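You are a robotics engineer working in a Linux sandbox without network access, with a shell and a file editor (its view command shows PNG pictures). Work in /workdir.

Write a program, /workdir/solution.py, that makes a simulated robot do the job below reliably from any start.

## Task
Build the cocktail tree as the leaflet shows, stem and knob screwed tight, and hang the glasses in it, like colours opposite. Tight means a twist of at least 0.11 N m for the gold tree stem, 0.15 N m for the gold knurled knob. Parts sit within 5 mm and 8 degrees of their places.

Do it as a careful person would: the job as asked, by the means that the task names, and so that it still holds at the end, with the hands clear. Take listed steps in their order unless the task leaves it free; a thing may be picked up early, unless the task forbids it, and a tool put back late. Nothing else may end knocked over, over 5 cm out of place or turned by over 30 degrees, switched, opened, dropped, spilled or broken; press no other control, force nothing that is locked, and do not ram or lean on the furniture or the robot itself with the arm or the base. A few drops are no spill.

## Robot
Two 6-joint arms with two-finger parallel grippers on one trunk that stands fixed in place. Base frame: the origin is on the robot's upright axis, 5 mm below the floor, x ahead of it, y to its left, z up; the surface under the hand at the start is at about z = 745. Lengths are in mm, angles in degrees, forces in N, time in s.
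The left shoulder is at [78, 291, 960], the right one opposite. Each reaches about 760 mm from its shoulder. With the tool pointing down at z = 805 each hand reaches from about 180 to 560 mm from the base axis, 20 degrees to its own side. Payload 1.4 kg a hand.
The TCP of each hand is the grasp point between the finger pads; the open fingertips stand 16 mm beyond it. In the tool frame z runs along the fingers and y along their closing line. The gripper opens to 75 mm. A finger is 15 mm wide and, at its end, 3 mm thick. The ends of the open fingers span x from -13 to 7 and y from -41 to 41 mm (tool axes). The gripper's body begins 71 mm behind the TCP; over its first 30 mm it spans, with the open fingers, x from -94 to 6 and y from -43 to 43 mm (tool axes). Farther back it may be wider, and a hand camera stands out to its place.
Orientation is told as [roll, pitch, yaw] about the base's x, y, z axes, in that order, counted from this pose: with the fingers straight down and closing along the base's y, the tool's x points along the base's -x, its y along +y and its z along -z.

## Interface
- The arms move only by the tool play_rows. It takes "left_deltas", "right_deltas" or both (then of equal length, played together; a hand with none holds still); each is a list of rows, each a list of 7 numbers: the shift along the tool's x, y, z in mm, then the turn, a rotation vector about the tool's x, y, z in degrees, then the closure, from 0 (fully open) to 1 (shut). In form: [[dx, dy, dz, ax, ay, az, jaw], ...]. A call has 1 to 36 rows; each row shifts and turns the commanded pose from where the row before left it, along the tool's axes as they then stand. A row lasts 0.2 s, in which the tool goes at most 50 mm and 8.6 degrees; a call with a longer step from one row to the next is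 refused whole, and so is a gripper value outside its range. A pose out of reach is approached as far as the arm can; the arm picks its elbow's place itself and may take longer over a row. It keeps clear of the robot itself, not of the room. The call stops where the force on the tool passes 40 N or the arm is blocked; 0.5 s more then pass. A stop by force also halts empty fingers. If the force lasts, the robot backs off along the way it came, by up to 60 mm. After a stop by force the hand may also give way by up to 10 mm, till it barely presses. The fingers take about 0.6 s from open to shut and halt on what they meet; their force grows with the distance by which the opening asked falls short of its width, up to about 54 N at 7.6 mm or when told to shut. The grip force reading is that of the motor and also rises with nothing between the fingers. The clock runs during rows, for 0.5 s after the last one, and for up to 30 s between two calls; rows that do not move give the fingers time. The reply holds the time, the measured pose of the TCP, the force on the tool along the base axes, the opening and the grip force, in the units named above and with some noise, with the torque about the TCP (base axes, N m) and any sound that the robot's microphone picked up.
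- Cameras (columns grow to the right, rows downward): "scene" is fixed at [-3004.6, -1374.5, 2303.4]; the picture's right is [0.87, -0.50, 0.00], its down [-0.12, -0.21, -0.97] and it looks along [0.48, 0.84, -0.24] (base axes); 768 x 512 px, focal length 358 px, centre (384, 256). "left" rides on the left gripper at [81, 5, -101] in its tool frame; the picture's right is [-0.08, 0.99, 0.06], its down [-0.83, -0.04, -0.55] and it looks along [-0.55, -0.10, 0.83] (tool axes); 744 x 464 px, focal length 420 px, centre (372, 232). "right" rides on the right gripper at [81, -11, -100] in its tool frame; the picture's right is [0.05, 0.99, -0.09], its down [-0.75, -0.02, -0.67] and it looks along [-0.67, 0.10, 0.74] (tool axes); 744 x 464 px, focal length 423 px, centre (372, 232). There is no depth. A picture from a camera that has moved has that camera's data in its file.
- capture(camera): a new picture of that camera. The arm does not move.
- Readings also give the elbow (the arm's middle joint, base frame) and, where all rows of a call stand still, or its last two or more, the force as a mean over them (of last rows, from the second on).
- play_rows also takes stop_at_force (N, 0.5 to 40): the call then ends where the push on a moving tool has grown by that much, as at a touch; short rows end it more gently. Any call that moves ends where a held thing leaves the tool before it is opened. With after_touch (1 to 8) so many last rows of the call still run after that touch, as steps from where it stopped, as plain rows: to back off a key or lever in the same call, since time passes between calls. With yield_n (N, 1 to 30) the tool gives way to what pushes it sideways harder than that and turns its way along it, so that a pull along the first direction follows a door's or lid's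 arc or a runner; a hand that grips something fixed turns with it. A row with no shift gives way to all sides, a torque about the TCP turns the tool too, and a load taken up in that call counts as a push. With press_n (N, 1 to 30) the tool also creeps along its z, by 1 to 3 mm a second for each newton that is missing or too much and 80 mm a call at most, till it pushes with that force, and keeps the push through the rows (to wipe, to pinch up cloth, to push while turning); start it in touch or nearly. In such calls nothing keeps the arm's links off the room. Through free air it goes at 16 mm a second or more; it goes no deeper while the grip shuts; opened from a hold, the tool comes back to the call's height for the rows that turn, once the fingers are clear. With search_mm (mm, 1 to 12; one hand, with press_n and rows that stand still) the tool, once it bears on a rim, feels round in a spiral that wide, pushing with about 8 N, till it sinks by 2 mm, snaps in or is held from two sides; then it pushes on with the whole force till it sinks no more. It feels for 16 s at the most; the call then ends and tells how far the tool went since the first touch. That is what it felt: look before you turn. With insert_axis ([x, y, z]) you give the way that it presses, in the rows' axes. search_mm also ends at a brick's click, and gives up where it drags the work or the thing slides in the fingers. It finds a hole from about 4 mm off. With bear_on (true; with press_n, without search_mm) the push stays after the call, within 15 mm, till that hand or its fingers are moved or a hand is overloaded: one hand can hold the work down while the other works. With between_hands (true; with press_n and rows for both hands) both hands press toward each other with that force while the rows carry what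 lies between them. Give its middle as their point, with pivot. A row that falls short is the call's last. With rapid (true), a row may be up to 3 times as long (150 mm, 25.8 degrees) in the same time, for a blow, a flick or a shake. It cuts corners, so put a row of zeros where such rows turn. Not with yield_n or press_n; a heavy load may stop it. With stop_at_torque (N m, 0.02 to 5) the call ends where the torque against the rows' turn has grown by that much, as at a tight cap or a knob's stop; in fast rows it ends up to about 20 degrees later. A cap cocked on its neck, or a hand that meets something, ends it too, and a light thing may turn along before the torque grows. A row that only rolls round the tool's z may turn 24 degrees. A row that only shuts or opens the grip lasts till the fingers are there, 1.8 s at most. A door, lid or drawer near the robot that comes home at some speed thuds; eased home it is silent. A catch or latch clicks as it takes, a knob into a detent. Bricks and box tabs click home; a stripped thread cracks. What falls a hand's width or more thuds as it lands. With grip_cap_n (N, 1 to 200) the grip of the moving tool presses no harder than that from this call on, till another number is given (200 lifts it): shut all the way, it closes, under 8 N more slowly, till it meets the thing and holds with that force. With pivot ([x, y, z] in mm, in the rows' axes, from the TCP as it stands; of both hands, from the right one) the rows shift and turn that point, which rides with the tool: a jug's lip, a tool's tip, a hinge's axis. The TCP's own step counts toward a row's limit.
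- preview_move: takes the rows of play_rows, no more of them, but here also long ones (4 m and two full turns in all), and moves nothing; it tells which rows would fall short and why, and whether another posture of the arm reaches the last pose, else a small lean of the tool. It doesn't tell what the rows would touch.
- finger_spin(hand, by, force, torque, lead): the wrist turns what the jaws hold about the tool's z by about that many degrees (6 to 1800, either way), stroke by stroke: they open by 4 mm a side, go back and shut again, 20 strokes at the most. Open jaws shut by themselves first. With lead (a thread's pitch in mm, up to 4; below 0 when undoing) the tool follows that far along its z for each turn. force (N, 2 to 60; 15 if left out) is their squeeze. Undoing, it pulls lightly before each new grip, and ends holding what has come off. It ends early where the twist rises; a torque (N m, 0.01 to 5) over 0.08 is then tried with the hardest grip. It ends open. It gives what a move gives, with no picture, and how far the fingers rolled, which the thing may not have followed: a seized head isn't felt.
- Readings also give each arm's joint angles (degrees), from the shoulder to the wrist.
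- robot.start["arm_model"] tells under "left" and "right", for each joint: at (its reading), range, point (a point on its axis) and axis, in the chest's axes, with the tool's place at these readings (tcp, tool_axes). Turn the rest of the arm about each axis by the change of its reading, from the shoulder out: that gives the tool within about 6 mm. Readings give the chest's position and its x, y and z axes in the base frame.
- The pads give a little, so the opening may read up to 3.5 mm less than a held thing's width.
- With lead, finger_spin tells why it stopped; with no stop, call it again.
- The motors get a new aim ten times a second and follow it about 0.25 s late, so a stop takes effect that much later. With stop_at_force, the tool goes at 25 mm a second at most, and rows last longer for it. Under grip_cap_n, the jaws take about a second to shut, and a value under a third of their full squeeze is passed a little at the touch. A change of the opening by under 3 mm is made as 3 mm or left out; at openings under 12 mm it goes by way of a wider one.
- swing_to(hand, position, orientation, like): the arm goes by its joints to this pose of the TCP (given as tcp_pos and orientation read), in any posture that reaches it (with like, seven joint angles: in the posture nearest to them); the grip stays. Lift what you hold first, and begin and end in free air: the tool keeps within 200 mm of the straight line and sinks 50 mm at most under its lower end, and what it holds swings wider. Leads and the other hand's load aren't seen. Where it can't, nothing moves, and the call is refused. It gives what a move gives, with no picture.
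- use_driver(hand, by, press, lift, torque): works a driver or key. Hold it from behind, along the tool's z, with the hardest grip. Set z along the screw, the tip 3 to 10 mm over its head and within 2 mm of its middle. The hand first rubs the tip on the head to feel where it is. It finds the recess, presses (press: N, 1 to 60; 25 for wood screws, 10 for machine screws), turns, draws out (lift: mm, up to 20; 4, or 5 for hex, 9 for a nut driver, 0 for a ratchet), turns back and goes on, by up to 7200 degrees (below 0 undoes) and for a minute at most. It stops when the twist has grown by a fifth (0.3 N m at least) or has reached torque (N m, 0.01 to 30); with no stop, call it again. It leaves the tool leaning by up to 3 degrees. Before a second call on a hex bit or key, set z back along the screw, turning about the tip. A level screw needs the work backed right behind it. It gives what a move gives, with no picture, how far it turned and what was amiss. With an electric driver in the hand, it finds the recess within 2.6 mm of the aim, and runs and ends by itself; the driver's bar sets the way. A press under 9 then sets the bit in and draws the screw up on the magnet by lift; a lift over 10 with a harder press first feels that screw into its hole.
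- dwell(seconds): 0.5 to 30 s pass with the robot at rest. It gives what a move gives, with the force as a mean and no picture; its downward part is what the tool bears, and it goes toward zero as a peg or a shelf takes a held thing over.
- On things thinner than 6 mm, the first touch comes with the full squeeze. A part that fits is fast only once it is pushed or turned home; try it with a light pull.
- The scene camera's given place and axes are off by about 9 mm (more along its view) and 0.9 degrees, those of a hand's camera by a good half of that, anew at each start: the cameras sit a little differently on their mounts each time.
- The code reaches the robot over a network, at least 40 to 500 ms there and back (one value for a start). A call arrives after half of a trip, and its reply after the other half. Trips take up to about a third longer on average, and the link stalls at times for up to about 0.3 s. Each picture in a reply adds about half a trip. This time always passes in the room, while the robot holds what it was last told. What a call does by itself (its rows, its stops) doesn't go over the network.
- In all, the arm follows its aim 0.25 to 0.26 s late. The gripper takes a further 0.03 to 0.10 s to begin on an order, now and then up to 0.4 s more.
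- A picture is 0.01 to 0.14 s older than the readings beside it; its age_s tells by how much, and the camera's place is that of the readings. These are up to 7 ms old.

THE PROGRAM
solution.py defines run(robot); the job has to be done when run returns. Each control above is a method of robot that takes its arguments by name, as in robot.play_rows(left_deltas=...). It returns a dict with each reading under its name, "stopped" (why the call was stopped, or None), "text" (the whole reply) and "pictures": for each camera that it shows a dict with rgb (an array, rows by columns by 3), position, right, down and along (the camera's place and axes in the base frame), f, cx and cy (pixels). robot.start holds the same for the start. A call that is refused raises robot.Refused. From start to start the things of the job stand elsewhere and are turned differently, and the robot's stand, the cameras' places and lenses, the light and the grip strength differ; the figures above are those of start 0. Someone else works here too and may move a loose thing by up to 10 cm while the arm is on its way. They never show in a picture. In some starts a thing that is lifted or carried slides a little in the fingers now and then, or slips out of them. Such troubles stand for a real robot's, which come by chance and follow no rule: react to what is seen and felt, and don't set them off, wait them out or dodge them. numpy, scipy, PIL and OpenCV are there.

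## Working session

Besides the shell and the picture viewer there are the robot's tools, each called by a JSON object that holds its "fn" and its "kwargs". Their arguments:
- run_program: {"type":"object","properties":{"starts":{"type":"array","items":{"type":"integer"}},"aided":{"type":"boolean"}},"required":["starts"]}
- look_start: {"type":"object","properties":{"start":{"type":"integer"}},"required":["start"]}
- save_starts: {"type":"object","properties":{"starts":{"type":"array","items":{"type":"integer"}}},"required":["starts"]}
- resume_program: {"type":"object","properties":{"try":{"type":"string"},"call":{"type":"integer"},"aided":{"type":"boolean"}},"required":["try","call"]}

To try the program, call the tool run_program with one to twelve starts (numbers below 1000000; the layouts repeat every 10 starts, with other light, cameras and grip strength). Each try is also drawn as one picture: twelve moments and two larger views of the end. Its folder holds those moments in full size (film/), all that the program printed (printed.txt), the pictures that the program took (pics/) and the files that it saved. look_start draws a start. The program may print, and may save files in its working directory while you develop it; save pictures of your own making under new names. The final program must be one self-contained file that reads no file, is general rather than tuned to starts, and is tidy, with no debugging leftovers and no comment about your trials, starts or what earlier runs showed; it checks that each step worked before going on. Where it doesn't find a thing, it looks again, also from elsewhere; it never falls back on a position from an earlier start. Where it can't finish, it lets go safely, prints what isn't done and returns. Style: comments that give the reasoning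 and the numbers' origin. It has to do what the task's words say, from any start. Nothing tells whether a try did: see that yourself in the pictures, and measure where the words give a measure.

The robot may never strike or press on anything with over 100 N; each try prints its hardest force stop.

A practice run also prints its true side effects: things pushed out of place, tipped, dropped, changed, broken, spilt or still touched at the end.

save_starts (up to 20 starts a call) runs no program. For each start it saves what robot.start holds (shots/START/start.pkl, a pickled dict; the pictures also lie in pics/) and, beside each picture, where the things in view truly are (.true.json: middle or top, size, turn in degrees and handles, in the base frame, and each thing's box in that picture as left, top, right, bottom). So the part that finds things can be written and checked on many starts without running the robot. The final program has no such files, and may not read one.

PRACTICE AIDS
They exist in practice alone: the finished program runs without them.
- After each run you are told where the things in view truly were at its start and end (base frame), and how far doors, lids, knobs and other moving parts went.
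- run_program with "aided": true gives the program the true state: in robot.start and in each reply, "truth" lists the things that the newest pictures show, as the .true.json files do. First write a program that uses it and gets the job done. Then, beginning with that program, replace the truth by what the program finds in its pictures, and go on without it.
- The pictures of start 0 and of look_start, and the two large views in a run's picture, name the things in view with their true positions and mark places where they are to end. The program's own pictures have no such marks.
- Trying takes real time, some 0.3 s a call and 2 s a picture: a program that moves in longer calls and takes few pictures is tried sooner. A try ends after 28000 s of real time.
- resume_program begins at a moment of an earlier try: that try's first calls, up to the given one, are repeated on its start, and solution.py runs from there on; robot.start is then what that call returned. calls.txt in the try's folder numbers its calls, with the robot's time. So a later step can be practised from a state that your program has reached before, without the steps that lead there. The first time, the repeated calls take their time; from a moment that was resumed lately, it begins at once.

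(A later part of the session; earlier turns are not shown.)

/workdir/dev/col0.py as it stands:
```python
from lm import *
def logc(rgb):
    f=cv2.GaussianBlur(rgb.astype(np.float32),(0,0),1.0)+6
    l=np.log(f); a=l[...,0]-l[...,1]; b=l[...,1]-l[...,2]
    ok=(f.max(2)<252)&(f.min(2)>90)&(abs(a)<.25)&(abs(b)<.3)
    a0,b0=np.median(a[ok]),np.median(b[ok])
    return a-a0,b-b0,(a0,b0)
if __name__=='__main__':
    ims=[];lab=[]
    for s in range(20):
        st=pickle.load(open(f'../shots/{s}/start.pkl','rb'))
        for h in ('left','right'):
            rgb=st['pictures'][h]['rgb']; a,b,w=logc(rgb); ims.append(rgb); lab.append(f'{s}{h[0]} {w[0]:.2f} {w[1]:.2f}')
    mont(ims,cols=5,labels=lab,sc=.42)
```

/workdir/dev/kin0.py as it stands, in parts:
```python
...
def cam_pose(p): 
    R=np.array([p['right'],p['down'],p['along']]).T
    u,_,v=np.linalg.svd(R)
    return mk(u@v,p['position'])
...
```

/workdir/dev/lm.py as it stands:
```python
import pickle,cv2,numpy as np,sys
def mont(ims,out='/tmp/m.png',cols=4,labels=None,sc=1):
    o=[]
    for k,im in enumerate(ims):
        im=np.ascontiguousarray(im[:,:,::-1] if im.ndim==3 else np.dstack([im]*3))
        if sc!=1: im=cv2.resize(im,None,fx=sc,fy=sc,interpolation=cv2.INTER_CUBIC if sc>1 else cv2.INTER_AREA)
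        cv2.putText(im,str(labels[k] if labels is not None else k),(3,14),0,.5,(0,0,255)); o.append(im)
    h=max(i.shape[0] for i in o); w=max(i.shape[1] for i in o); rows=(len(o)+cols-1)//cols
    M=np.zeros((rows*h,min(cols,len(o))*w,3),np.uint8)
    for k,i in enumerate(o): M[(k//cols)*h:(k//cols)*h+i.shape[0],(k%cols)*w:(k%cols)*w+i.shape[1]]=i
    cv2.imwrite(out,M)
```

View /tmp/m.png

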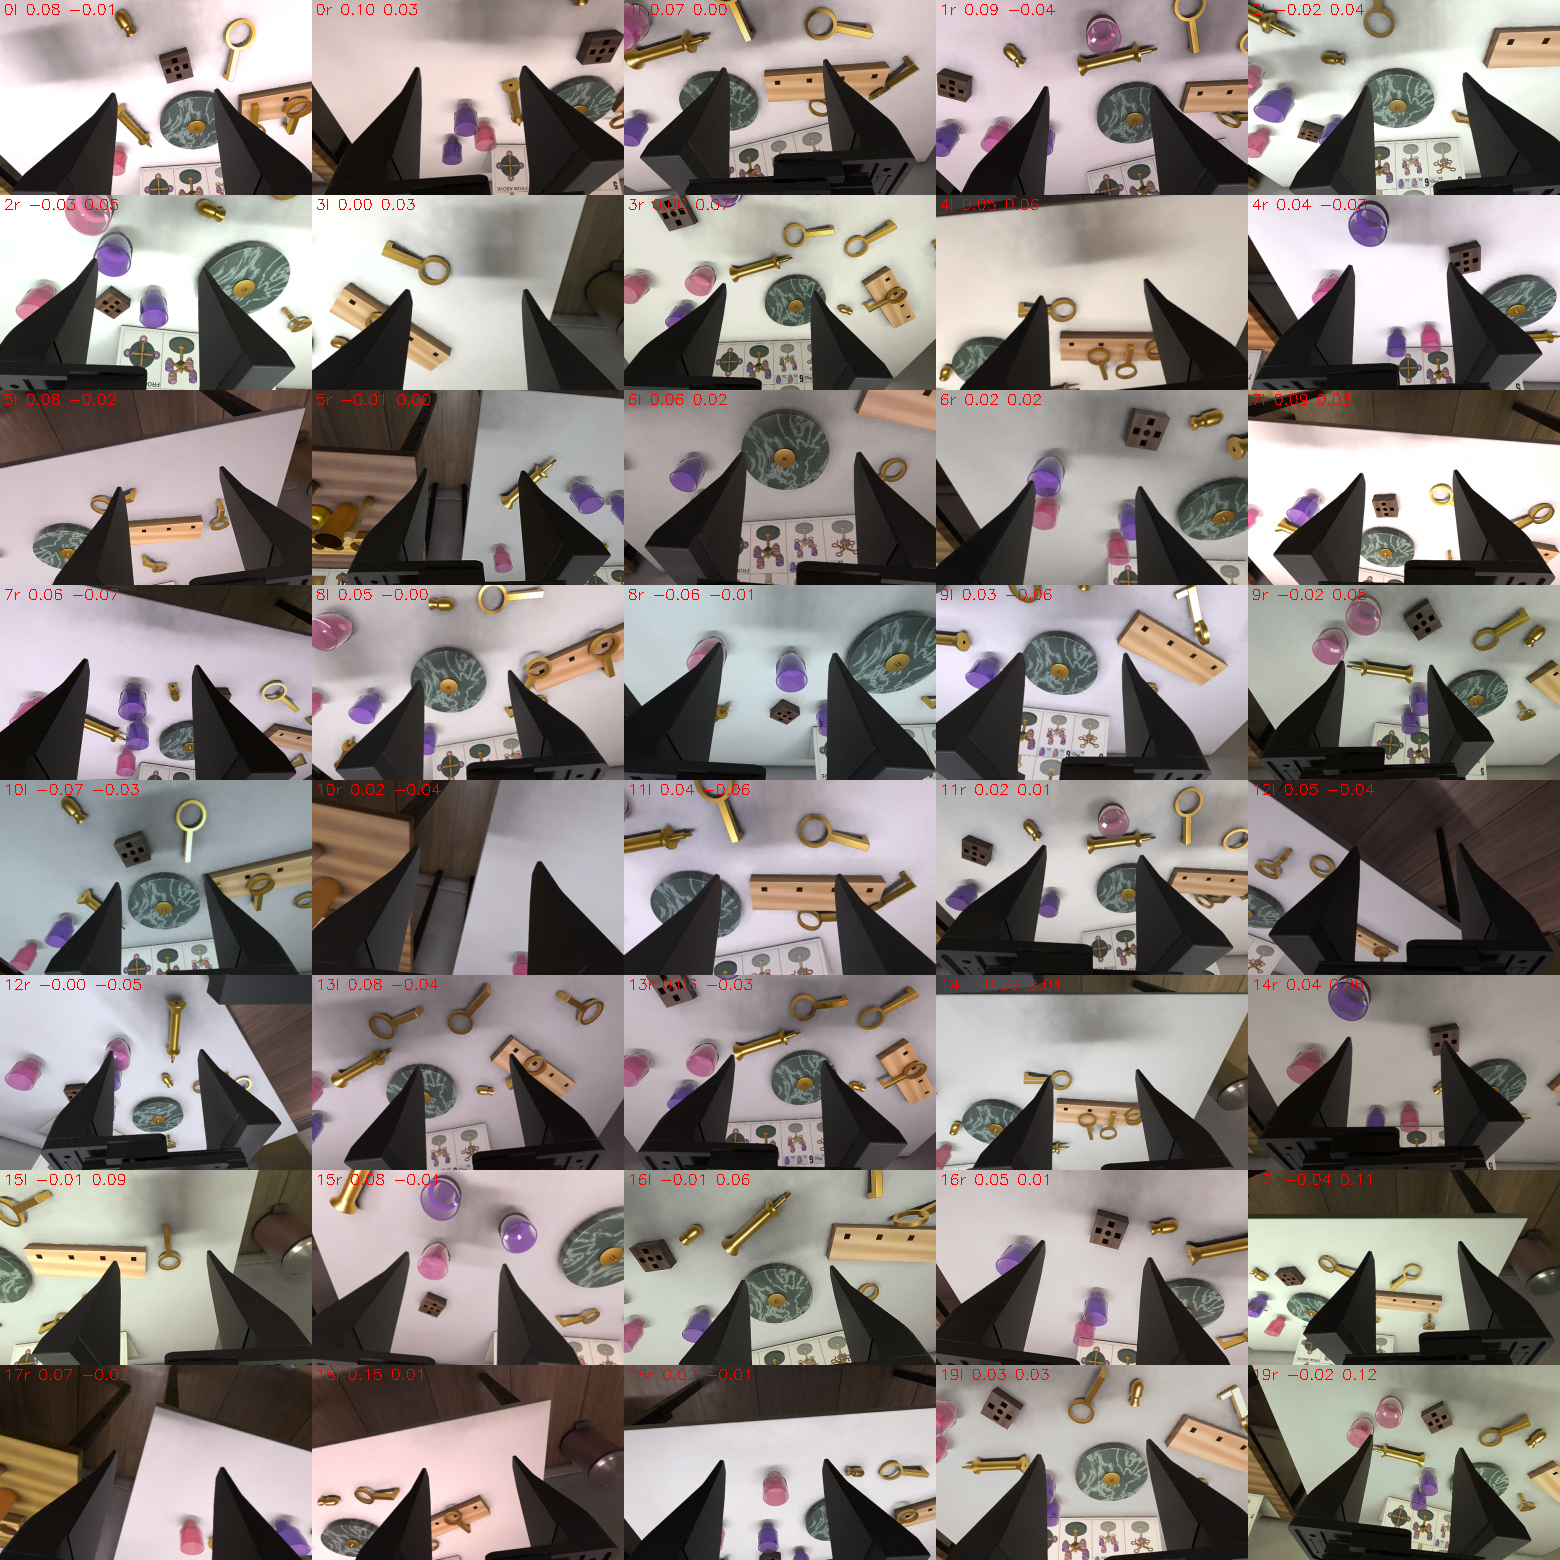

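```bash
cd /workdir/dev && python3 - <<'EOF'
from col0 import *
import json
S={}
for s in range(20):
    st=pickle.load(open(f'../shots/{s}/start.pkl','rb'))
    for h in ('left','right'):
        rgb=st['pictures'][h]['rgb']; a,b,w=logc(rgb)
        for t in json.load(open(f'../shots/{s}/pics/000_{h}.true.json'))['things']:
            if 'box' in t:
                l,tp,r,bt=t['box']; S.setdefault(t['name'],[]).append(np.c_[a[tp:bt,l:r].ravel(),b[tp:bt,l:r].ravel()])
ims=[];lab=[]
for n,v in S.items():
    if not any(k in n for k in('tree','knob','hub','rest','glass')): continue
    v=np.vstack(v); H=np.histogram2d(-v[:,1],v[:,0],bins=(450,240),range=((-1.8,1.2),(-.5,1.1)))[0]
    H=np.log1p(H); im=cv2.applyColorMap((255*np.clip(H/np.percentile(H[H>0],99.5),0,1)).astype(np.uint8),cv2.COLORMAP_TURBO)[:,:,::-1].copy()
    for x in np.arange(-.4,1.1,.2): im[::3,int((x+.5)*150)]=255 if abs(x)<.01 else 130
    for y in np.arange(-1.6,1.2,.2): im[int((y+1.8)*150+.01),::3]=255 if abs(y)<.01 else 130
    ims.append(im);lab.append(n)
mont(ims,labels=lab,cols=4)
EOF
```

```text
(no output)
```

View /tmp/m.png

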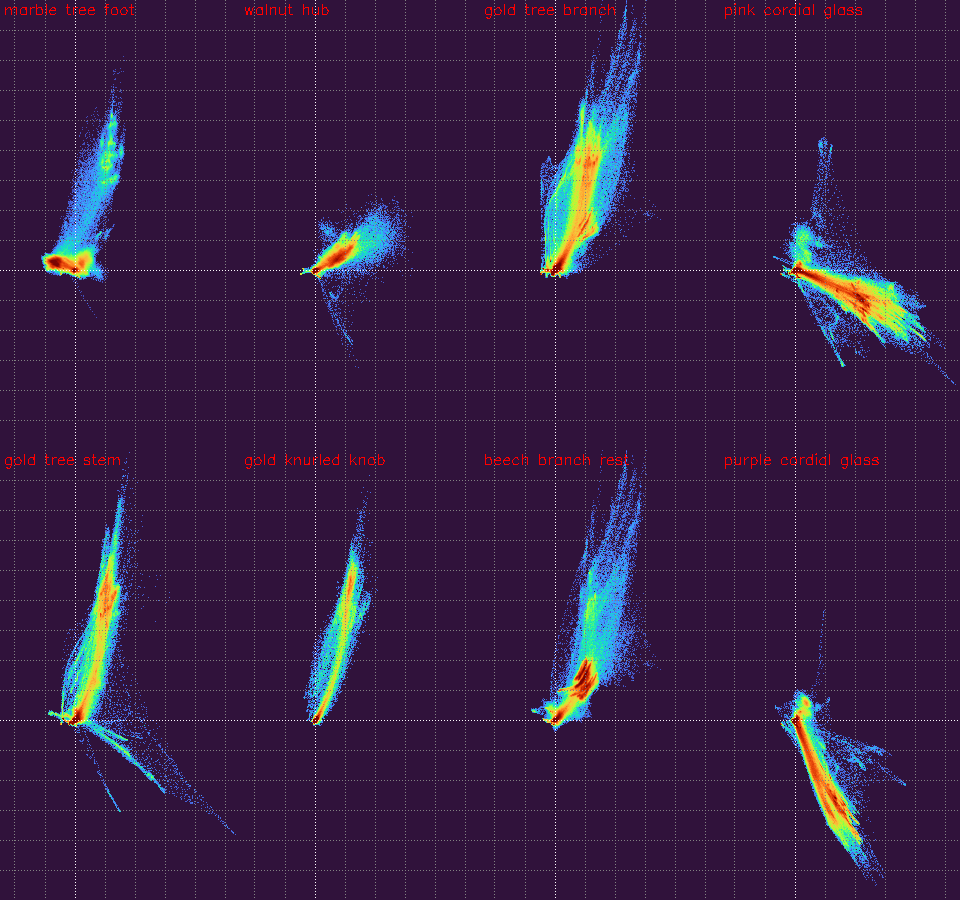

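```bash
cd /workdir/dev && python3 - <<'EOF'
from lm import *
L=pickle.load(open('../runs/006_start6/log.pkl','rb'))['log']
def c(i,x,y,g=.7): 
    im=L[i]['pic']['rgb'][max(y-60,0):y+60,max(x-65,0):x+65]; return (255*(im/255)**g).astype(np.uint8)
mont([c(22,175,135),c(22,465,80),c(28,442,137),c(33,425,90),c(40,365,215),c(41,400,205),c(41,392,125),c(35,445,80),c(18,338,135),c(69,392,165),c(62,298,185),c(23,368,50)],sc=3)
EOF
```

```text
(no output)
```

View /tmp/m.png

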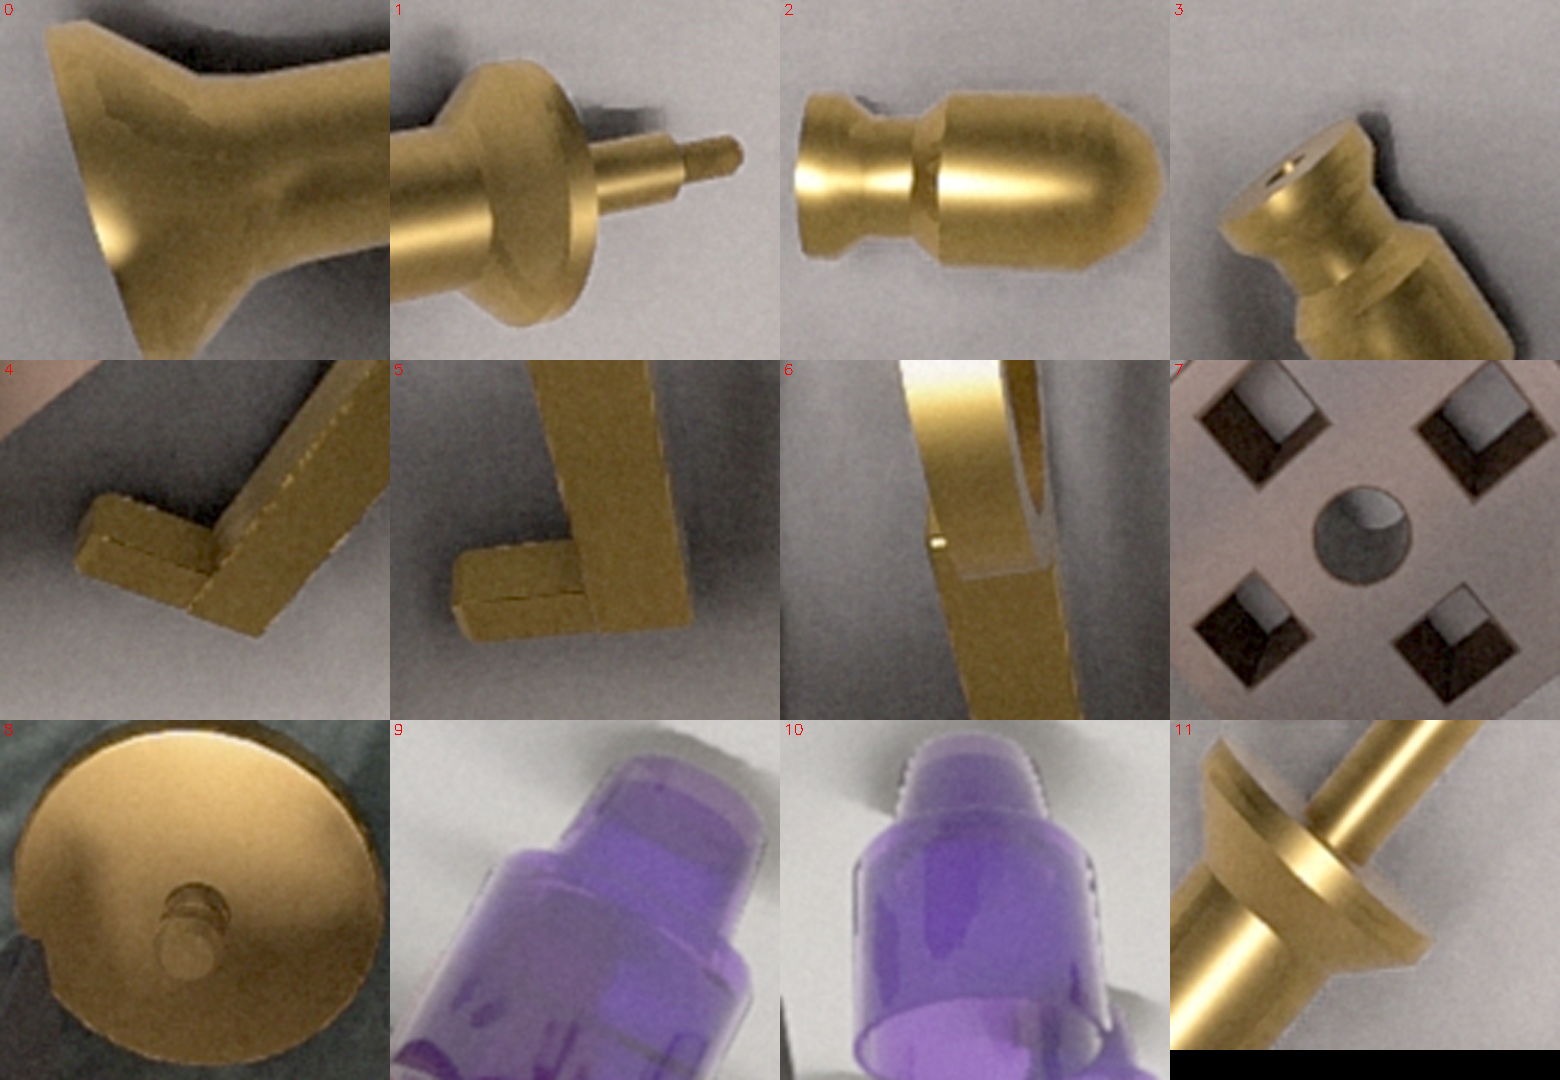

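```bash
mkdir -p /workdir/src && cd /workdir/src && cat > a_base.py <<'EOF'
"""Builds the cocktail tree and hangs the glasses in it.

Lengths are in mm and angles in degrees unless a name says otherwise. Poses are 4 x 4 matrices.
"""
import itertools

import cv2
import numpy as np
from scipy.spatial import ConvexHull
from scipy.spatial.transform import Rotation

# ======================================================================================================
# Geometry
# ======================================================================================================

X, Y, Z = np.eye(3)
DEG = np.pi / 180
norm = np.linalg.norm


def unit(v):
    v = np.asarray(v, float)
    return v / (norm(v, axis=-1, keepdims=True) + 1e-12)


def rot(vector):
    """Rotation matrix of a rotation vector."""
    return cv2.Rodrigues(np.asarray(vector, float) * DEG)[0]


def rotvec(R):
    return Rotation.from_matrix(R[:3, :3]).as_rotvec() / DEG


def angle_between(a, b):
    return np.arccos(np.clip(unit(a) @ unit(b), -1, 1)) / DEG


def swing(a, b):
    """The smallest rotation that takes direction a to direction b."""
    axis = np.cross(a, b)
    if norm(axis) < 1e-9:
        axis = np.cross(a, X if abs(unit(a)[0]) < 0.9 else Y)
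    return rot(unit(axis) * angle_between(a, b))


def pose(R=None, p=None):
    T = np.eye(4)
    if R is not None:
        T[:3, :3] = R[:3, :3]
    if p is not None:
        T[:3, 3] = p
    return T


def inv(T):
    return pose(T[:3, :3].T, -T[:3, :3].T @ T[:3, 3])


def apply(T, points):
    return np.asarray(points, float) @ T[:3, :3].T + T[:3, 3]


def shifted(T, by):
    return pose(T, T[:3, 3] + by)


def nudged(T, step):
    """T shifted by step[:3] and turned about its own origin by step[3:], both in its parent's axes."""
    return pose(rot(step[3:6]) @ T[:3, :3], T[:3, 3] + step[:3])


def step_between(A, B):
    """The step for which nudged(A, step) is B."""
    return np.r_[B[:3, 3] - A[:3, 3], rotvec(B[:3, :3] @ A[:3, :3].T)]


def step_map(R, lever=(0, 0, 0)):
    """6 x 6 matrix that re-expresses a step through R and refers it to a point `lever` away."""
    M = np.zeros((6, 6))
    M[:3, :3] = M[3:, 3:] = R[:3, :3]
    M[:3, 3:] = np.cross(R[:3, :3].T, lever).T * DEG
    return M


def spread(shift, turn):
    """Covariance of a step from standard deviations (numbers or triples)."""
    return np.diag(np.r_[np.broadcast_to(shift, 3), np.broadcast_to(turn, 3)].astype(float) ** 2)


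def circle(count, phase=0.0):
    a = (np.arange(count) + phase) * 2 * np.pi / count
    return np.c_[np.cos(a), np.sin(a), np.zeros(count)]


def box(xs, ys, zs):
    return np.array(list(itertools.product(xs, ys, zs)), float)


EOF
cat > b_shape.py <<'EOF'
# ======================================================================================================
# Shapes
# ======================================================================================================

GOLD, WALNUT, MARBLE, BEECH, PINK, PURPLE, BLACK = range(7)


class Shape:
    """A rigid body as convex pieces (for hiding and clearance) and as edges (for fitting to pictures)."""

    def __init__(self, spacing=2.0, is_round=False):
        self.spacing, self.is_round = spacing, is_round
        self.corners, self.faces, self.colours, self.cones = [], [], [], []
        self.creases = np.zeros((0, 13))  # point, tangent, the two face normals, colour

    def add_piece(self, corners, colour):
        faces = ConvexHull(corners).equations
        _, first = np.unique(faces.round(4) + 0.0, axis=0, return_index=True)
        self.corners.append(np.asarray(corners, float))
        self.faces.append(faces[first])
        self.colours.append(colour)
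        self.planes = np.vstack(self.faces).astype(np.float32)
        self.starts = np.cumsum([0] + [len(f) for f in self.faces[:-1]])
        self.points = np.vstack(self.corners)
        self.middle = (self.points.min(0) + self.points.max(0)) / 2
        self.radius = norm(self.points - self.middle, axis=1).max()
        return self

    def add_crease(self, points, tangent, first, second, colour):
        columns = [np.broadcast_to(c, points.shape) for c in (points, tangent, first, second)]
        self.creases = np.vstack([self.creases, np.hstack(columns + [np.full((len(points), 1), colour)])])

    def add_line(self, a, b, first, second, colour):
        count = max(1, int(norm(b - a) / self.spacing))
        self.add_crease(a + np.outer((np.arange(count) + 0.5) / count, b - a), unit(b - a), first, second, colour)

    def add_solid(self, corners, colour):
        """A convex solid with flat faces."""
        faces = self.add_piece(corners, colour).faces[-1]
        on = abs(corners @ faces[:, :3].T + faces[:, 3]) < 1e-3
        for i, j in itertools.combinations(range(len(faces)), 2):
            ends = corners[on[:, i] & on[:, j]]
            if len(ends) == 2:
                self.add_line(*ends, faces[i, :3], faces[j, :3], colour)
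        return self

    def add_turned(self, profile, colour, bore=0.0):
        """A solid of revolution about z: (radius, z) from bottom to top, with flat ends and an optional bore."""
        loop = np.array([(bore, profile[0][1]), *profile, (bore, profile[-1][1])], float)
        ahead = np.roll(loop, -1, axis=0)
        normals = unit((ahead - loop)[:, ::-1] * [1, -1])
        for (r, z), (r1, z1), before, after in zip(loop, ahead, np.roll(normals, 1, axis=0), normals):
            if r > 0 and before[0] * after[1] - before[1] * after[0] > 0:  # only convex creases show reliably
                out = circle(int(np.clip(2 * np.pi * r / self.spacing, 10, 140)))
                self.add_crease(out * r + Z * z, np.cross(Z, out), out * before[0] + Z * before[1],
                                out * after[0] + Z * after[1], colour)
            if r > 0 and z1 != z:
                count = max(1, int(np.hypot(r1 - r, z1 - z) / self.spacing))
                for t in (np.arange(count) + 0.5) / count:
                    self.cones.append((r + t * (r1 - r), z + t * (z1 - z), *after, colour))
            if z1 > z and not bore:
                out = circle(32 if r > 40 else 16 if r > 15 else 10)
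                self.add_piece(np.vstack([out * r + Z * z, out * r1 + Z * z1]), colour)
        if bore:
            for pair in zip(circle(16), circle(16, 1)):
                self.add_piece(np.array([out * r + Z * z for out in pair for r, z in loop]), colour)
        return self

    def add_hole(self, rim, normal, colour):
        """The rim of a hole (its corners, anticlockwise about the normal) in a flat face."""
        for a, b in zip(rim, np.roll(rim, -1, axis=0)):
            self.add_line(a, b, normal, unit(np.cross(normal, b - a)), colour)
        return self

    def entry(self, eye, points):
        """Where the ray from eye through each point enters the body, as a share of the way (inf: it misses)."""
        height = (self.planes[:, :3] @ eye + self.planes[:, 3] + 0.25).astype(np.float32)[:, None]
        rate = self.planes[:, :3] @ (points - eye).T.astype(np.float32)
        share = -height / (rate + np.float32(1e-9))
        enter = np.maximum.reduceat(np.where(rate < 0, share, 0), self.starts)
        leave = np.minimum.reduceat(np.where(rate < 0, np.inf, share), self.starts)
        return np.where(enter < leave, enter, np.inf).min(0)

    def distance(self, points):
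        """Distance of points from the body; a little short near edges, negative inside."""
        height = self.planes[:, :3] @ points.T.astype(np.float32) + self.planes[:, 3:]
        return np.maximum.reduceat(height, self.starts).min(0)

    def edges(self, eye):
        """Edge samples that face the eye: point, tangent, outward direction, colour, whether it is a contour."""
        c = self.creases
        sight = unit(eye - c[:, :3])
        first, second = (sight * c[:, 6:9]).sum(1), (sight * c[:, 9:12]).sum(1)
        contour = (first > 0) != (second > 0)
        # A crease between two visible faces shows only if it is sharp and neither face is seen edge on.
        keep = contour | (np.minimum(first, second) > 0.15) & ((c[:, 6:9] * c[:, 9:12]).sum(1) < 0.3)
        rows = [np.c_[c[:, :6], c[:, 6:9] + c[:, 9:12], c[:, 12], contour][keep]]
        if self.cones:
            r, z, nr, nz, colour = np.array(self.cones).T
            cosine = (nr * r + nz * (z - eye[2])) / (nr * np.hypot(*eye[:2]) + 1e-9)
            for side in (-1, 1):
                a = np.arctan2(eye[1], eye[0]) + side * np.arccos(np.clip(cosine, -1, 1))
                out = np.c_[np.cos(a), np.sin(a), 0 * a]
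                vectors = [out * u[:, None] + np.outer(v, Z) for u, v in ((r, z), (-nz, nr), (nr, nz))]
                rows.append(np.c_[np.hstack(vectors), colour, np.ones(len(a))][abs(cosine) < 1])
        rows = np.vstack(rows)
        rows = rows[self.entry(eye, rows[:, :3]) > 1]
        return rows[:, :3], rows[:, 3:6], rows[:, 6:9], rows[:, 9].astype(int), rows[:, 10] > 0


EOF
cat > d_vision.py <<'EOF'
# ======================================================================================================
# Pictures
# ======================================================================================================

# Each material's hue angle in the plane of (log R/G, log G/B) after white balance on the table: centre,
# half width, and the chroma from which it counts. Measured in hand-camera pictures under varied light.
HUES = {GOLD: (87, 25, 0.25), WALNUT: (29, 22, 0.10), MARBLE: (158, 42, 0.06), BEECH: (50, 13, 0.16),
        PINK: (-22, 21, 0.16), PURPLE: (-68, 24, 0.18)}


def ramp(value, middle, width):
    return np.clip((value - middle) / width + 0.5, 0, 1)


def sample(image, at):
    """Bilinear samples of an image at an array of pixel positions."""
    at = at.astype(np.float32)
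    return cv2.remap(image, at[..., 0], at[..., 1], cv2.INTER_LINEAR, borderMode=cv2.BORDER_REPLICATE)


class Picture:
    """A hand camera's picture, with a 0..1 map for each material. Poses here are in the camera's frame."""

    def __init__(self, data, whites):
        self.rgb, self.f = data["rgb"], data["f"]
        self.centre = np.array([data["cx"], data["cy"]]) - 0.5
        self.size = np.array(self.rgb.shape[1::-1])
        smooth = cv2.GaussianBlur(self.rgb.astype(np.float32), (0, 0), 0.9)
        red, green, blue = cv2.split(smooth)
        a, b = np.log((red + 6) / (green + 6)), np.log((green + 6) / (blue + 6))  # 6: tames the grain of dark pixels
        self.bright = cv2.max(red, cv2.max(green, blue))
        neutral = (self.bright < 246) & (green > 90) & (abs(a) < 0.22) & (abs(b) < 0.22)
        # The table is white, so most neutral pixels tell the camera's colour cast; `whites` keeps its history.
        if neutral.mean() > 0.25 or not whites:
            whites.append([np.median(c[neutral][::7]) if neutral.any() else 0.0 for c in (a, b)])
        white = np.median(whites, axis=0)
        self.chroma, hue = cv2.cartToPolar(a - float(white[0]), b - float(white[1]), angleInDegrees=True)
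        self.maps = {}
        for colour, (middle, half, least) in HUES.items():
            off = abs(abs(hue - (middle + 180) % 360) - 180)
            self.maps[colour] = ramp(half - off, 0, 8) * ramp(self.chroma, least, least)
        self.maps[BLACK] = ramp(-self.bright, -95, 60) * ramp(-self.chroma, -0.3, 0.2)
        # Shadows change brightness but not colour, so colour differences weigh more in locating an edge.
        self.tones = cv2.merge([(red + green + blue) / 3, 2 * (red - green), 2 * (green - blue)])

    def project(self, points):
        return points[..., :2] / np.maximum(points[..., 2:], 1.0) * self.f + self.centre

    def rays(self, pixels):
        xy = (np.asarray(pixels, float) - self.centre) / self.f
        return np.concatenate([xy, np.ones(xy.shape[:-1] + (1,))], axis=-1)

    def inside(self, pixels, margin=0):
        return ((pixels >= margin) & (pixels <= self.size - 1 - margin)).all(-1)

    def paint(self, bodies, grow=0):
        """Mask of the pixels that the (shape, pose) bodies cover."""
        mask = np.zeros(self.rgb.shape[:2], np.uint8)
        for shape, M in bodies:
            for corners in shape.corners:
                points = apply(M, corners)
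                if points[:, 2].min() > 4:
                    hull = cv2.convexHull((self.project(points) * 8).astype(np.int32))
                    cv2.fillConvexPoly(mask, hull, 1, shift=3)
        return cv2.dilate(mask, np.ones((2 * grow + 1,) * 2, np.uint8)) if grow else mask


class Outline:
    """The edges of a shape at pose M that a picture should show, given the other (shape, pose) bodies."""

    def __init__(self, picture, shape, M, others=()):
        back = inv(M)
        local, tangent, outward, colour, contour = shape.edges(back[:3, 3])
        points = apply(M, local)
        pixels = picture.project(points)
        across = np.cross(points, tangent @ M[:3, :3].T)  # normal of the plane through eye and edge
        length = norm(across, axis=1) / norm(points, axis=1)
        normal = unit(across[:, :2]) * np.sign((across * (outward @ M[:3, :3].T)).sum(1))[:, None]
        beside = picture.rays(pixels + 3 * normal) * points[:, 2:]
        keep = picture.inside(pixels, 4) & (points[:, 2] > 20) & (length > 0.25)
        outer = contour & np.isinf(shape.entry(back[:3, 3], apply(back, beside)))
        outer |= contour & (colour != shape.colours[0]) & (norm(local[:, :2], axis=1) > 10)  # gold boss on marble
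        self.whole = max(1, (outer & (length > 0.25)).sum())
        for other, N in others:
            if keep.any() and overlap_in_view(shape, M, other, N):
                there, index = inv(N), np.flatnonzero(keep)
                share = other.entry(there[:3, 3], apply(there, np.vstack([points[index], beside[index]])))
                share = share.reshape(2, -1)
                # An edge is lost behind another body, and also in front of one of the same material.
                keep[index] = (share.min(0) > 1) & ~(np.isfinite(share[1]) & (colour[index] == other.colours[0]))
        self.local, self.pixels, self.normal = local[keep], pixels[keep], normal[keep]
        self.colour, self.outer = colour[keep], outer[keep]

    def search(self, picture, reach):
        """Looks along each normal for the edge; returns its offset in pixels and a 0..1 strength."""
        offsets = np.arange(-reach - 4, reach + 5)
        lines = self.pixels[:, None] + offsets[:, None] * self.normal[:, None]
        side = self.normal[:, None, ::-1] * [1, -1]
        tones = (sample(picture.tones, lines + side) + sample(picture.tones, lines - side)) / 2
        slope = norm(tones[:, 2:] - tones[:, :-2], axis=2)[:, 2:-2]
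        before, here, after = slope[:, :-2], slope[:, 1:-1], slope[:, 2:]
        material = np.zeros(lines.shape[:2])
        for colour in set(self.colour):
            material[self.colour == colour] = sample(picture.maps[colour], lines[self.colour == colour])
        mean = (material[:, :-2] + material[:, 1:-1] + material[:, 2:]) / 3
        drop = np.clip(mean[:, :-6] - mean[:, 6:], 0, 1)  # the material inside, something else outside
        # Inner edges have no such test, so they count only once the fit is close.
        kind = np.where(self.outer[:, None], drop, 0.6 * (reach <= 3) * (here > 10))
        strength = kind * here / (here + 15) * ((here >= before) & (here > after))
        best = (strength * (1 - 0.4 * (offsets[4:-4] / reach) ** 2)).argmax(1)
        low, top, high, strength = (v[np.arange(len(best)), best] for v in (before, here, after, strength))
        return best - reach + np.clip(0.5 * (high - low) / (2 * top - low - high + 1e-6), -0.5, 0.5), strength


def overlap_in_view(a, A, b, B):
    p, q = apply(A, a.middle), apply(B, b.middle)
    cones = np.arcsin(min(1, a.radius / norm(p))) + np.arcsin(min(1, b.radius / norm(q)))
    return angle_between(p, q) * DEG < cones


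class Fit:
    """A shape's pose fitted to the edges in a picture, from a guess M with covariance `loose`."""

    def __init__(self, picture, shape, M, loose, others=(), reaches=(12, 8, 5, 3, 2), begin=None):
        self.M, self.support, self.count, self.share = M if begin is None else begin, 0.0, 0, 0.0
        stiff = np.zeros((7, 7))
        stiff[:6, :6] = np.linalg.inv(loose + 1e-6 * np.eye(6))
        stiff[6, 6] = 1 / 0.25 ** 2  # blur and sharpening move a whole outline in or out by about 0.25 px
        swell = 0.0
        for reach in reaches:
            outline = Outline(picture, shape, self.M, others)
            if outline.outer.sum() < 10:
                return
            offset, strength = outline.search(picture, reach)
            found = outline.pixels + offset[:, None] * outline.normal
            # Neighbouring samples share their errors, so at most one for each 6 px, and 60 in all, count fully.
            cells = len(np.unique((outline.pixels // 6) @ [1, 1000]))
            worth = min(cells, 60) / len(offset)
            for scale in (0.6 * reach, 0.3 * reach, 0.25 * reach):
                points = apply(self.M, outline.local)
                miss = ((picture.project(points) - found) * outline.normal).sum(1) + swell * outline.outer
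                pull = np.c_[outline.normal, -(outline.normal * points[:, :2]).sum(1) / points[:, 2]]
                pull *= picture.f / points[:, 2:]
                J = np.c_[pull, np.cross(points - self.M[:3, 3], pull) * DEG, outline.outer]
                weight = worth * ramp(strength, 0.25, 0.4) / (1 + (miss / scale) ** 2) ** 2 / (0.7 * scale) ** 2
                H, g = J.T @ (J * weight[:, None]), -J.T @ (miss * weight)
                step = np.linalg.solve(H + stiff, g - stiff @ np.r_[step_between(M, self.M), swell])
                self.M, swell = nudged(self.M, step), swell + step[6]
        # What the picture alone says about a step from self.M, with the swell eliminated.
        g = g - H @ step
        g[6] -= stiff[6, 6] * swell
        link = H[:6, 6] / (H[6, 6] + stiff[6, 6])
        self.information, self.gradient = H[:6, :6] - np.outer(link, H[6, :6]), g[:6] - link * g[6]
        self.outline, self.found = outline, found
        self.agrees = (abs(miss) < 1.3) & (strength > 0.12)
        self.count = int(self.agrees[outline.outer].sum())
        self.support = self.count / outline.outer.sum()  # of the outline that should show
        self.share = self.count / outline.whole  # of the whole outline


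EOF
cat > ../dev/build.py <<'EOF'
import glob,sys
src=''.join(open(f).read() for f in sorted(glob.glob('/workdir/src/[a-z]_*.py'))).rstrip()+'\n'
open('/workdir/dev/sol.py','w').write(src)
if len(sys.argv)>1:
    extra='' if sys.argv[1]=='final' else ''.join('\n\n'+open(f).read() for f in sys.argv[1:])
    open('/workdir/solution.py','w').write(src+extra)
EOF
cd ../dev && python3 build.py && cat > meas.py <<'EOF'
from sol import *
import pickle, sys
from kin0 import cam_pose, read_pose, read_q, Kin
from lm import mont
from scipy.optimize import least_squares
np.set_printoptions(precision=2,suppress=True,linewidth=200)
def draw(pic,fits,crop=True,sc=2):
    im=cv2.resize(pic.rgb,None,fx=sc,fy=sc,interpolation=cv2.INTER_CUBIC); P=[]
    for f in fits:
        o=f if isinstance(f,Outline) else getattr(f,'outline',None)
        if o is None: continue
        for k,p in enumerate(o.pixels):
            c=(0,255,255) if o is f else (0,255,0) if f.agrees[k] else (255,0,0) if o.outer[k] else (0,0,255)
            cv2.circle(im,tuple(((p+.5)*sc*4-2).astype(int).tolist()),4,c,-1,shift=2)
        P.append(o.pixels)
    if crop and P and len(np.vstack(P)):
        P=np.vstack(P); a=np.maximum(P.min(0)-15,0).astype(int)*sc; b=(P.max(0)+15).astype(int)*sc; im=im[a[1]:b[1],a[0]:b[0]]
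        s=min(1,380/max(im.shape[:2])); im=cv2.resize(im,None,fx=s,fy=s,interpolation=cv2.INTER_AREA)
    return im
def mk_foot(d): return Shape(2.5,True).add_turned([(90,0),(90,d[0]),(d[1],d[2])],MARBLE).add_turned([(d[3],d[2]),(d[3],d[4])],GOLD)
def mk_stem(d): return Shape(2,True).add_turned([(d[0],0),(d[0],d[1]),(d[2],d[3]),(d[4],d[5]),(d[6],d[7]),(d[6],d[8]),(d[9],d[8]),(d[9],d[10]),(d[11],d[10]),(d[11],156)],GOLD)
def mk_knob(d): return Shape(1,True).add_turned([(d[0],0),(d[0],d[1]),(d[2],d[3]),(d[2],d[4]),(d[5],d[6]),(d[5],d[7]),(d[8],d[9]),(d[10],45)],GOLD)
def mk_hub(d):
    s=Shape(2).add_solid(box((-28,28),(-28,28),(0,d[0])),WALNUT).add_hole(circle(16)*d[1]+Z*d[0],Z,WALNUT)
    for o in circle(4): s.add_hole(circle(4,.5)*d[2]*2**.5+o*d[3]+Z*d[0],Z,WALNUT)
    return s
def mk_branch(d): # origin: ring centre, top of ring z=0; peg at -x
    e=-(114-d[0])
    return Shape(2).add_turned([(d[0],-d[2]),(d[0],0)],GOLD,d[1]).add_solid(box((e,-d[0]+2),(-d[3],d[3]),(-d[4],d[5])),GOLD).add_solid(box((e+d[6],e+d[7]),(-d[8],d[8]),(-d[9],-d[4]+1)),GOLD)
def mk_glass(d,c=PURPLE): return Shape(2.5,True).add_turned([(d[0],0),(d[1],d[2]),(d[3],d[2]+d[4]),(28,d[5])],c)
def mk_rest(d):
    s=Shape(4).add_solid(box((-125,125),(-37,37),(0,24)),BEECH)
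    return s
EOF
cat > meas1.py <<'EOF'
from meas import *
import time
from scipy.spatial import cKDTree
D=pickle.load(open('../runs/006_start6/log.pkl','rb')); L=D['log']; W={'left':[],'right':[]}
for l in L[::3]: Picture(l['pic'],W[l['h']])
tz=747
def lie(c,yaw,l): R=rot(Z*yaw)@rot(Y*90); return pose(R,np.array(c)-R@Z*l/2)
def br(c,R): return pose(R,np.array(c)-R@[-30.5,0,-17])
jobs={'foot':(mk_foot,[20,88,22,25,27],[(i,[pose(None,[462,269,tz])]) for i in (0,1,2,4,5,6,7,8,9,18,19,49,52)]),
'stem':(mk_stem,[20,4,12,16,12,110,18,117,120,4.5,145,3],[(i,[lie([270,278,766],118+k*90,156) for k in range(4)]) for i in range(22,28)]),
'knob':(mk_knob,[11,4,7.5,9,14,11.5,17,35,8,42,3],[(i,[lie([265,147,758.5],-67+k*90,45) for k in range(4)]) for i in (28,29,30,31,33)]),
'hub':(mk_hub,[26,5.5,5,18],[(i,[pose(rot(Z*-5),[290,52,tz])]) for i in (28,34,35,36,37,38,39,57,58)]),
'branch':(mk_branch,[26.5,20.5,8,5,14,0,0.5,9.5,4.5,34],[(i,[br([334,588,766],rot(Z*(-81+k*180))@rot(X*r)@rot(Z*np.sign(r)*14)) for k in range(2) for r in (90,-90)]) for i in (40,41,42)]+[(i,[br([536,475,752],rot(Z*(129+k*180))@rot(Y*14)) for k in range(2)]) for i in (43,44,45)]),
'glass':(mk_glass,[16,19,28,26,2,74],[(i,[pose(None,[*t['centre'][:2],tz]) for t in L[i]['truth'] if 'purple' in t['name']]) for i in (62,63,64,68,69,70)])}
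ims=[]
for name in sys.argv[1:]:
    make,d,views=jobs[name]; d=np.array(d,float); d0=d.copy(); sh=make(d); F=[]
    for i,Ts in views:
        pic=Picture(L[i]['pic'],W[L[i]['h']]); c=[]
        for T in Ts:
            M=inv(cam_pose(L[i]['pic']))@T
            c.append(Fit(pic,sh,M,spread(10,5),reaches=(30,20,12,8,5,5,3,2)))
        k=int(np.argmax([f.count for f in c])); F.append((pic,c[k])); print(i,k,round(c[k].support,2),end='; ')
    for it in range(5):
        def res(x):
            s=make(x[:len(d)]); o=[]
            for k,(pic,f) in enumerate(F):
                key=(k,)+tuple(x[:len(d)])+tuple(x[len(d)+6*k:len(d)+6*k+6])
                if key not in cache:
                    ol=Outline(pic,s,nudged(f.M,x[len(d)+6*k:][:6])); g=good[k]
                    j=cKDTree(np.c_[ol.pixels,ol.normal*15]).query(np.c_[f.outline.pixels[g],f.outline.normal[g]*15])[1]
                    cache[key]=((ol.pixels[j]-fnd[k][g])*ol.normal[j]).sum(1)
                o.append(cache[key])
            return np.concatenate(o+[(x[:len(d)]-d0)*.1,x[len(d):]*.02])
        cache={};good=[];fnd=[]
        for pic,f in F:
            off,st=f.outline.search(pic,6 if it<1 else 3); good.append(st>.2); fnd.append(f.outline.pixels+off[:,None]*f.outline.normal)
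        x=np.r_[d,np.zeros(6*len(F))]
        for _ in range(2):
            r=res(x); J=np.array([np.clip((res(x+e*.02)-r)/.02,-12,12) for e in np.eye(len(x))]).T; w=1/(1+(r/(2 if it<2 else .6))**2)
            x=x-np.linalg.solve(J.T@(J*w[:,None]),J.T@(r*w))
        d=x[:len(d)]; sh=make(d)
        F=[(pic,Fit(pic,sh,nudged(f.M,x[len(d)+6*k:][:6]),spread(10,5),reaches=(4,3,2))) for k,(pic,f) in enumerate(F)]
        if it>2: print('\n',name,d,np.median(abs(r)).round(2),[round(float(f.support),2) for _,f in F])
    t=time.time(); Fit(F[0][0],sh,F[0][1].M,spread(10,5)); print('fit s',time.time()-t)
    ims+=[draw(p,[f]) for p,f in F[::max(1,len(F)//4)][:4]]
mont(ims)
EOF
export OPENBLAS_NUM_THREADS=1; time python3 meas1.py foot stem knob hub branch glass
```

```text
0 0 0.58; 1 0 0.55; 2 0 0.54; 4 0 0.44; 5 0 0.58; 6 0 0.59; 7 0 0.49; 8 0 0.5; 9 0 0.51; 18 0 0.48; 19 0 0.52; 49 0 0.49; 52 0 0.49; 
 foot [16.87 87.16 21.13 21.76 21.46] 0.24 [0.92, 0.85, 0.77, 0.46, 0.85, 0.8, 0.83, 0.7, 0.69, 0.73, 0.76, 0.68, 0.64]

 foot [16.61 86.82 21.08 21.82 21.49] 0.2 [0.9, 0.86, 0.76, 0.47, 0.86, 0.8, 0.82, 0.7, 0.67, 0.78, 0.77, 0.69, 0.69]
fit s 0.011898040771484375
22 0 0.64; 23 0 0.48; 24 0 0.71; 25 0 0.77; 26 0 0.72; 27 0 0.72; 
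 stem [ 19.94   3.51  11.17  15.76  11.09 108.92  18.08 117.11 121.1    5.02 144.29   2.83] 0.22 [0.99, 0.61, 0.83, 0.98, 0.98, 0.99]

 stem [ 19.87   3.6   11.12  15.73  11.06 108.89  18.06 117.02 120.96   4.99 144.24   2.82] 0.16 [0.99, 0.7, 0.84, 0.98, 0.98, 0.99]
fit s 0.01101374626159668
28 2 0.93; 29 2 0.67; 30 2 0.88; 31 2 0.89; 33 2 0.81; 
 knob [10.7   3.68  7.8   8.11 13.93 11.14 18.16 36.12  6.5  42.98  1.84] 0.16 [0.98, 0.92, 0.99, 0.98, 0.84]

 knob [10.67  3.72  7.79  8.16 13.94 11.12 18.17 36.13  6.46 42.99  1.72] 0.16 [0.98, 0.93, 0.98, 0.98, 0.86]
fit s 0.007097005844116211
28 0 0.93; 34 0 0.82; 35 0 0.81; 36 0 0.76; 37 0 0.96; 38 0 0.91; 39 0 0.84; 57 0 0.89; 58 0 1.0; 
 hub [25.56  5.73  5.38 17.53] 0.17 [0.93, 0.82, 0.85, 0.76, 0.97, 0.9, 0.84, 0.9, 1.0]

 hub [25.57  5.74  5.39 17.52] 0.16 [0.93, 0.82, 0.84, 0.75, 0.97, 0.9, 0.85, 0.9, 1.0]
fit s 0.009473800659179688
40 0 0.85; 41 0 0.8; 42 0 0.75; 43 0 0.61; 44 0 0.55; 45 0 0.77; 
 branch [26.63 21.37  8.01  5.62 13.8  -0.22 -0.46  9.89  4.57 33.4 ] 0.2 [0.98, 0.86, 0.8, 0.92, 0.96, 0.97]

 branch [26.63 21.37  8.01  5.59 13.83 -0.14 -0.46  9.92  4.55 33.42] 0.21 [0.98, 0.86, 0.83, 0.89, 0.96, 0.97]
fit s 0.014924287796020508
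62 1 0.71; 63 0 0.5; 64 0 0.48; 68 1 0.56; 69 1 0.68; 70 1 0.86; 
 glass [15.8  20.97 27.49 25.85  1.81 73.2 ] 0.46 [0.71, 0.51, 0.45, 0.6, 0.81, 0.85]

 glass [15.85 21.01 27.57 25.98  1.91 73.33] 0.44 [0.72, 0.52, 0.45, 0.56, 0.81, 0.85]
fit s 0.008313655853271484
real	0m22.750s
user	0m20.959s
sys	0m0.748s
```

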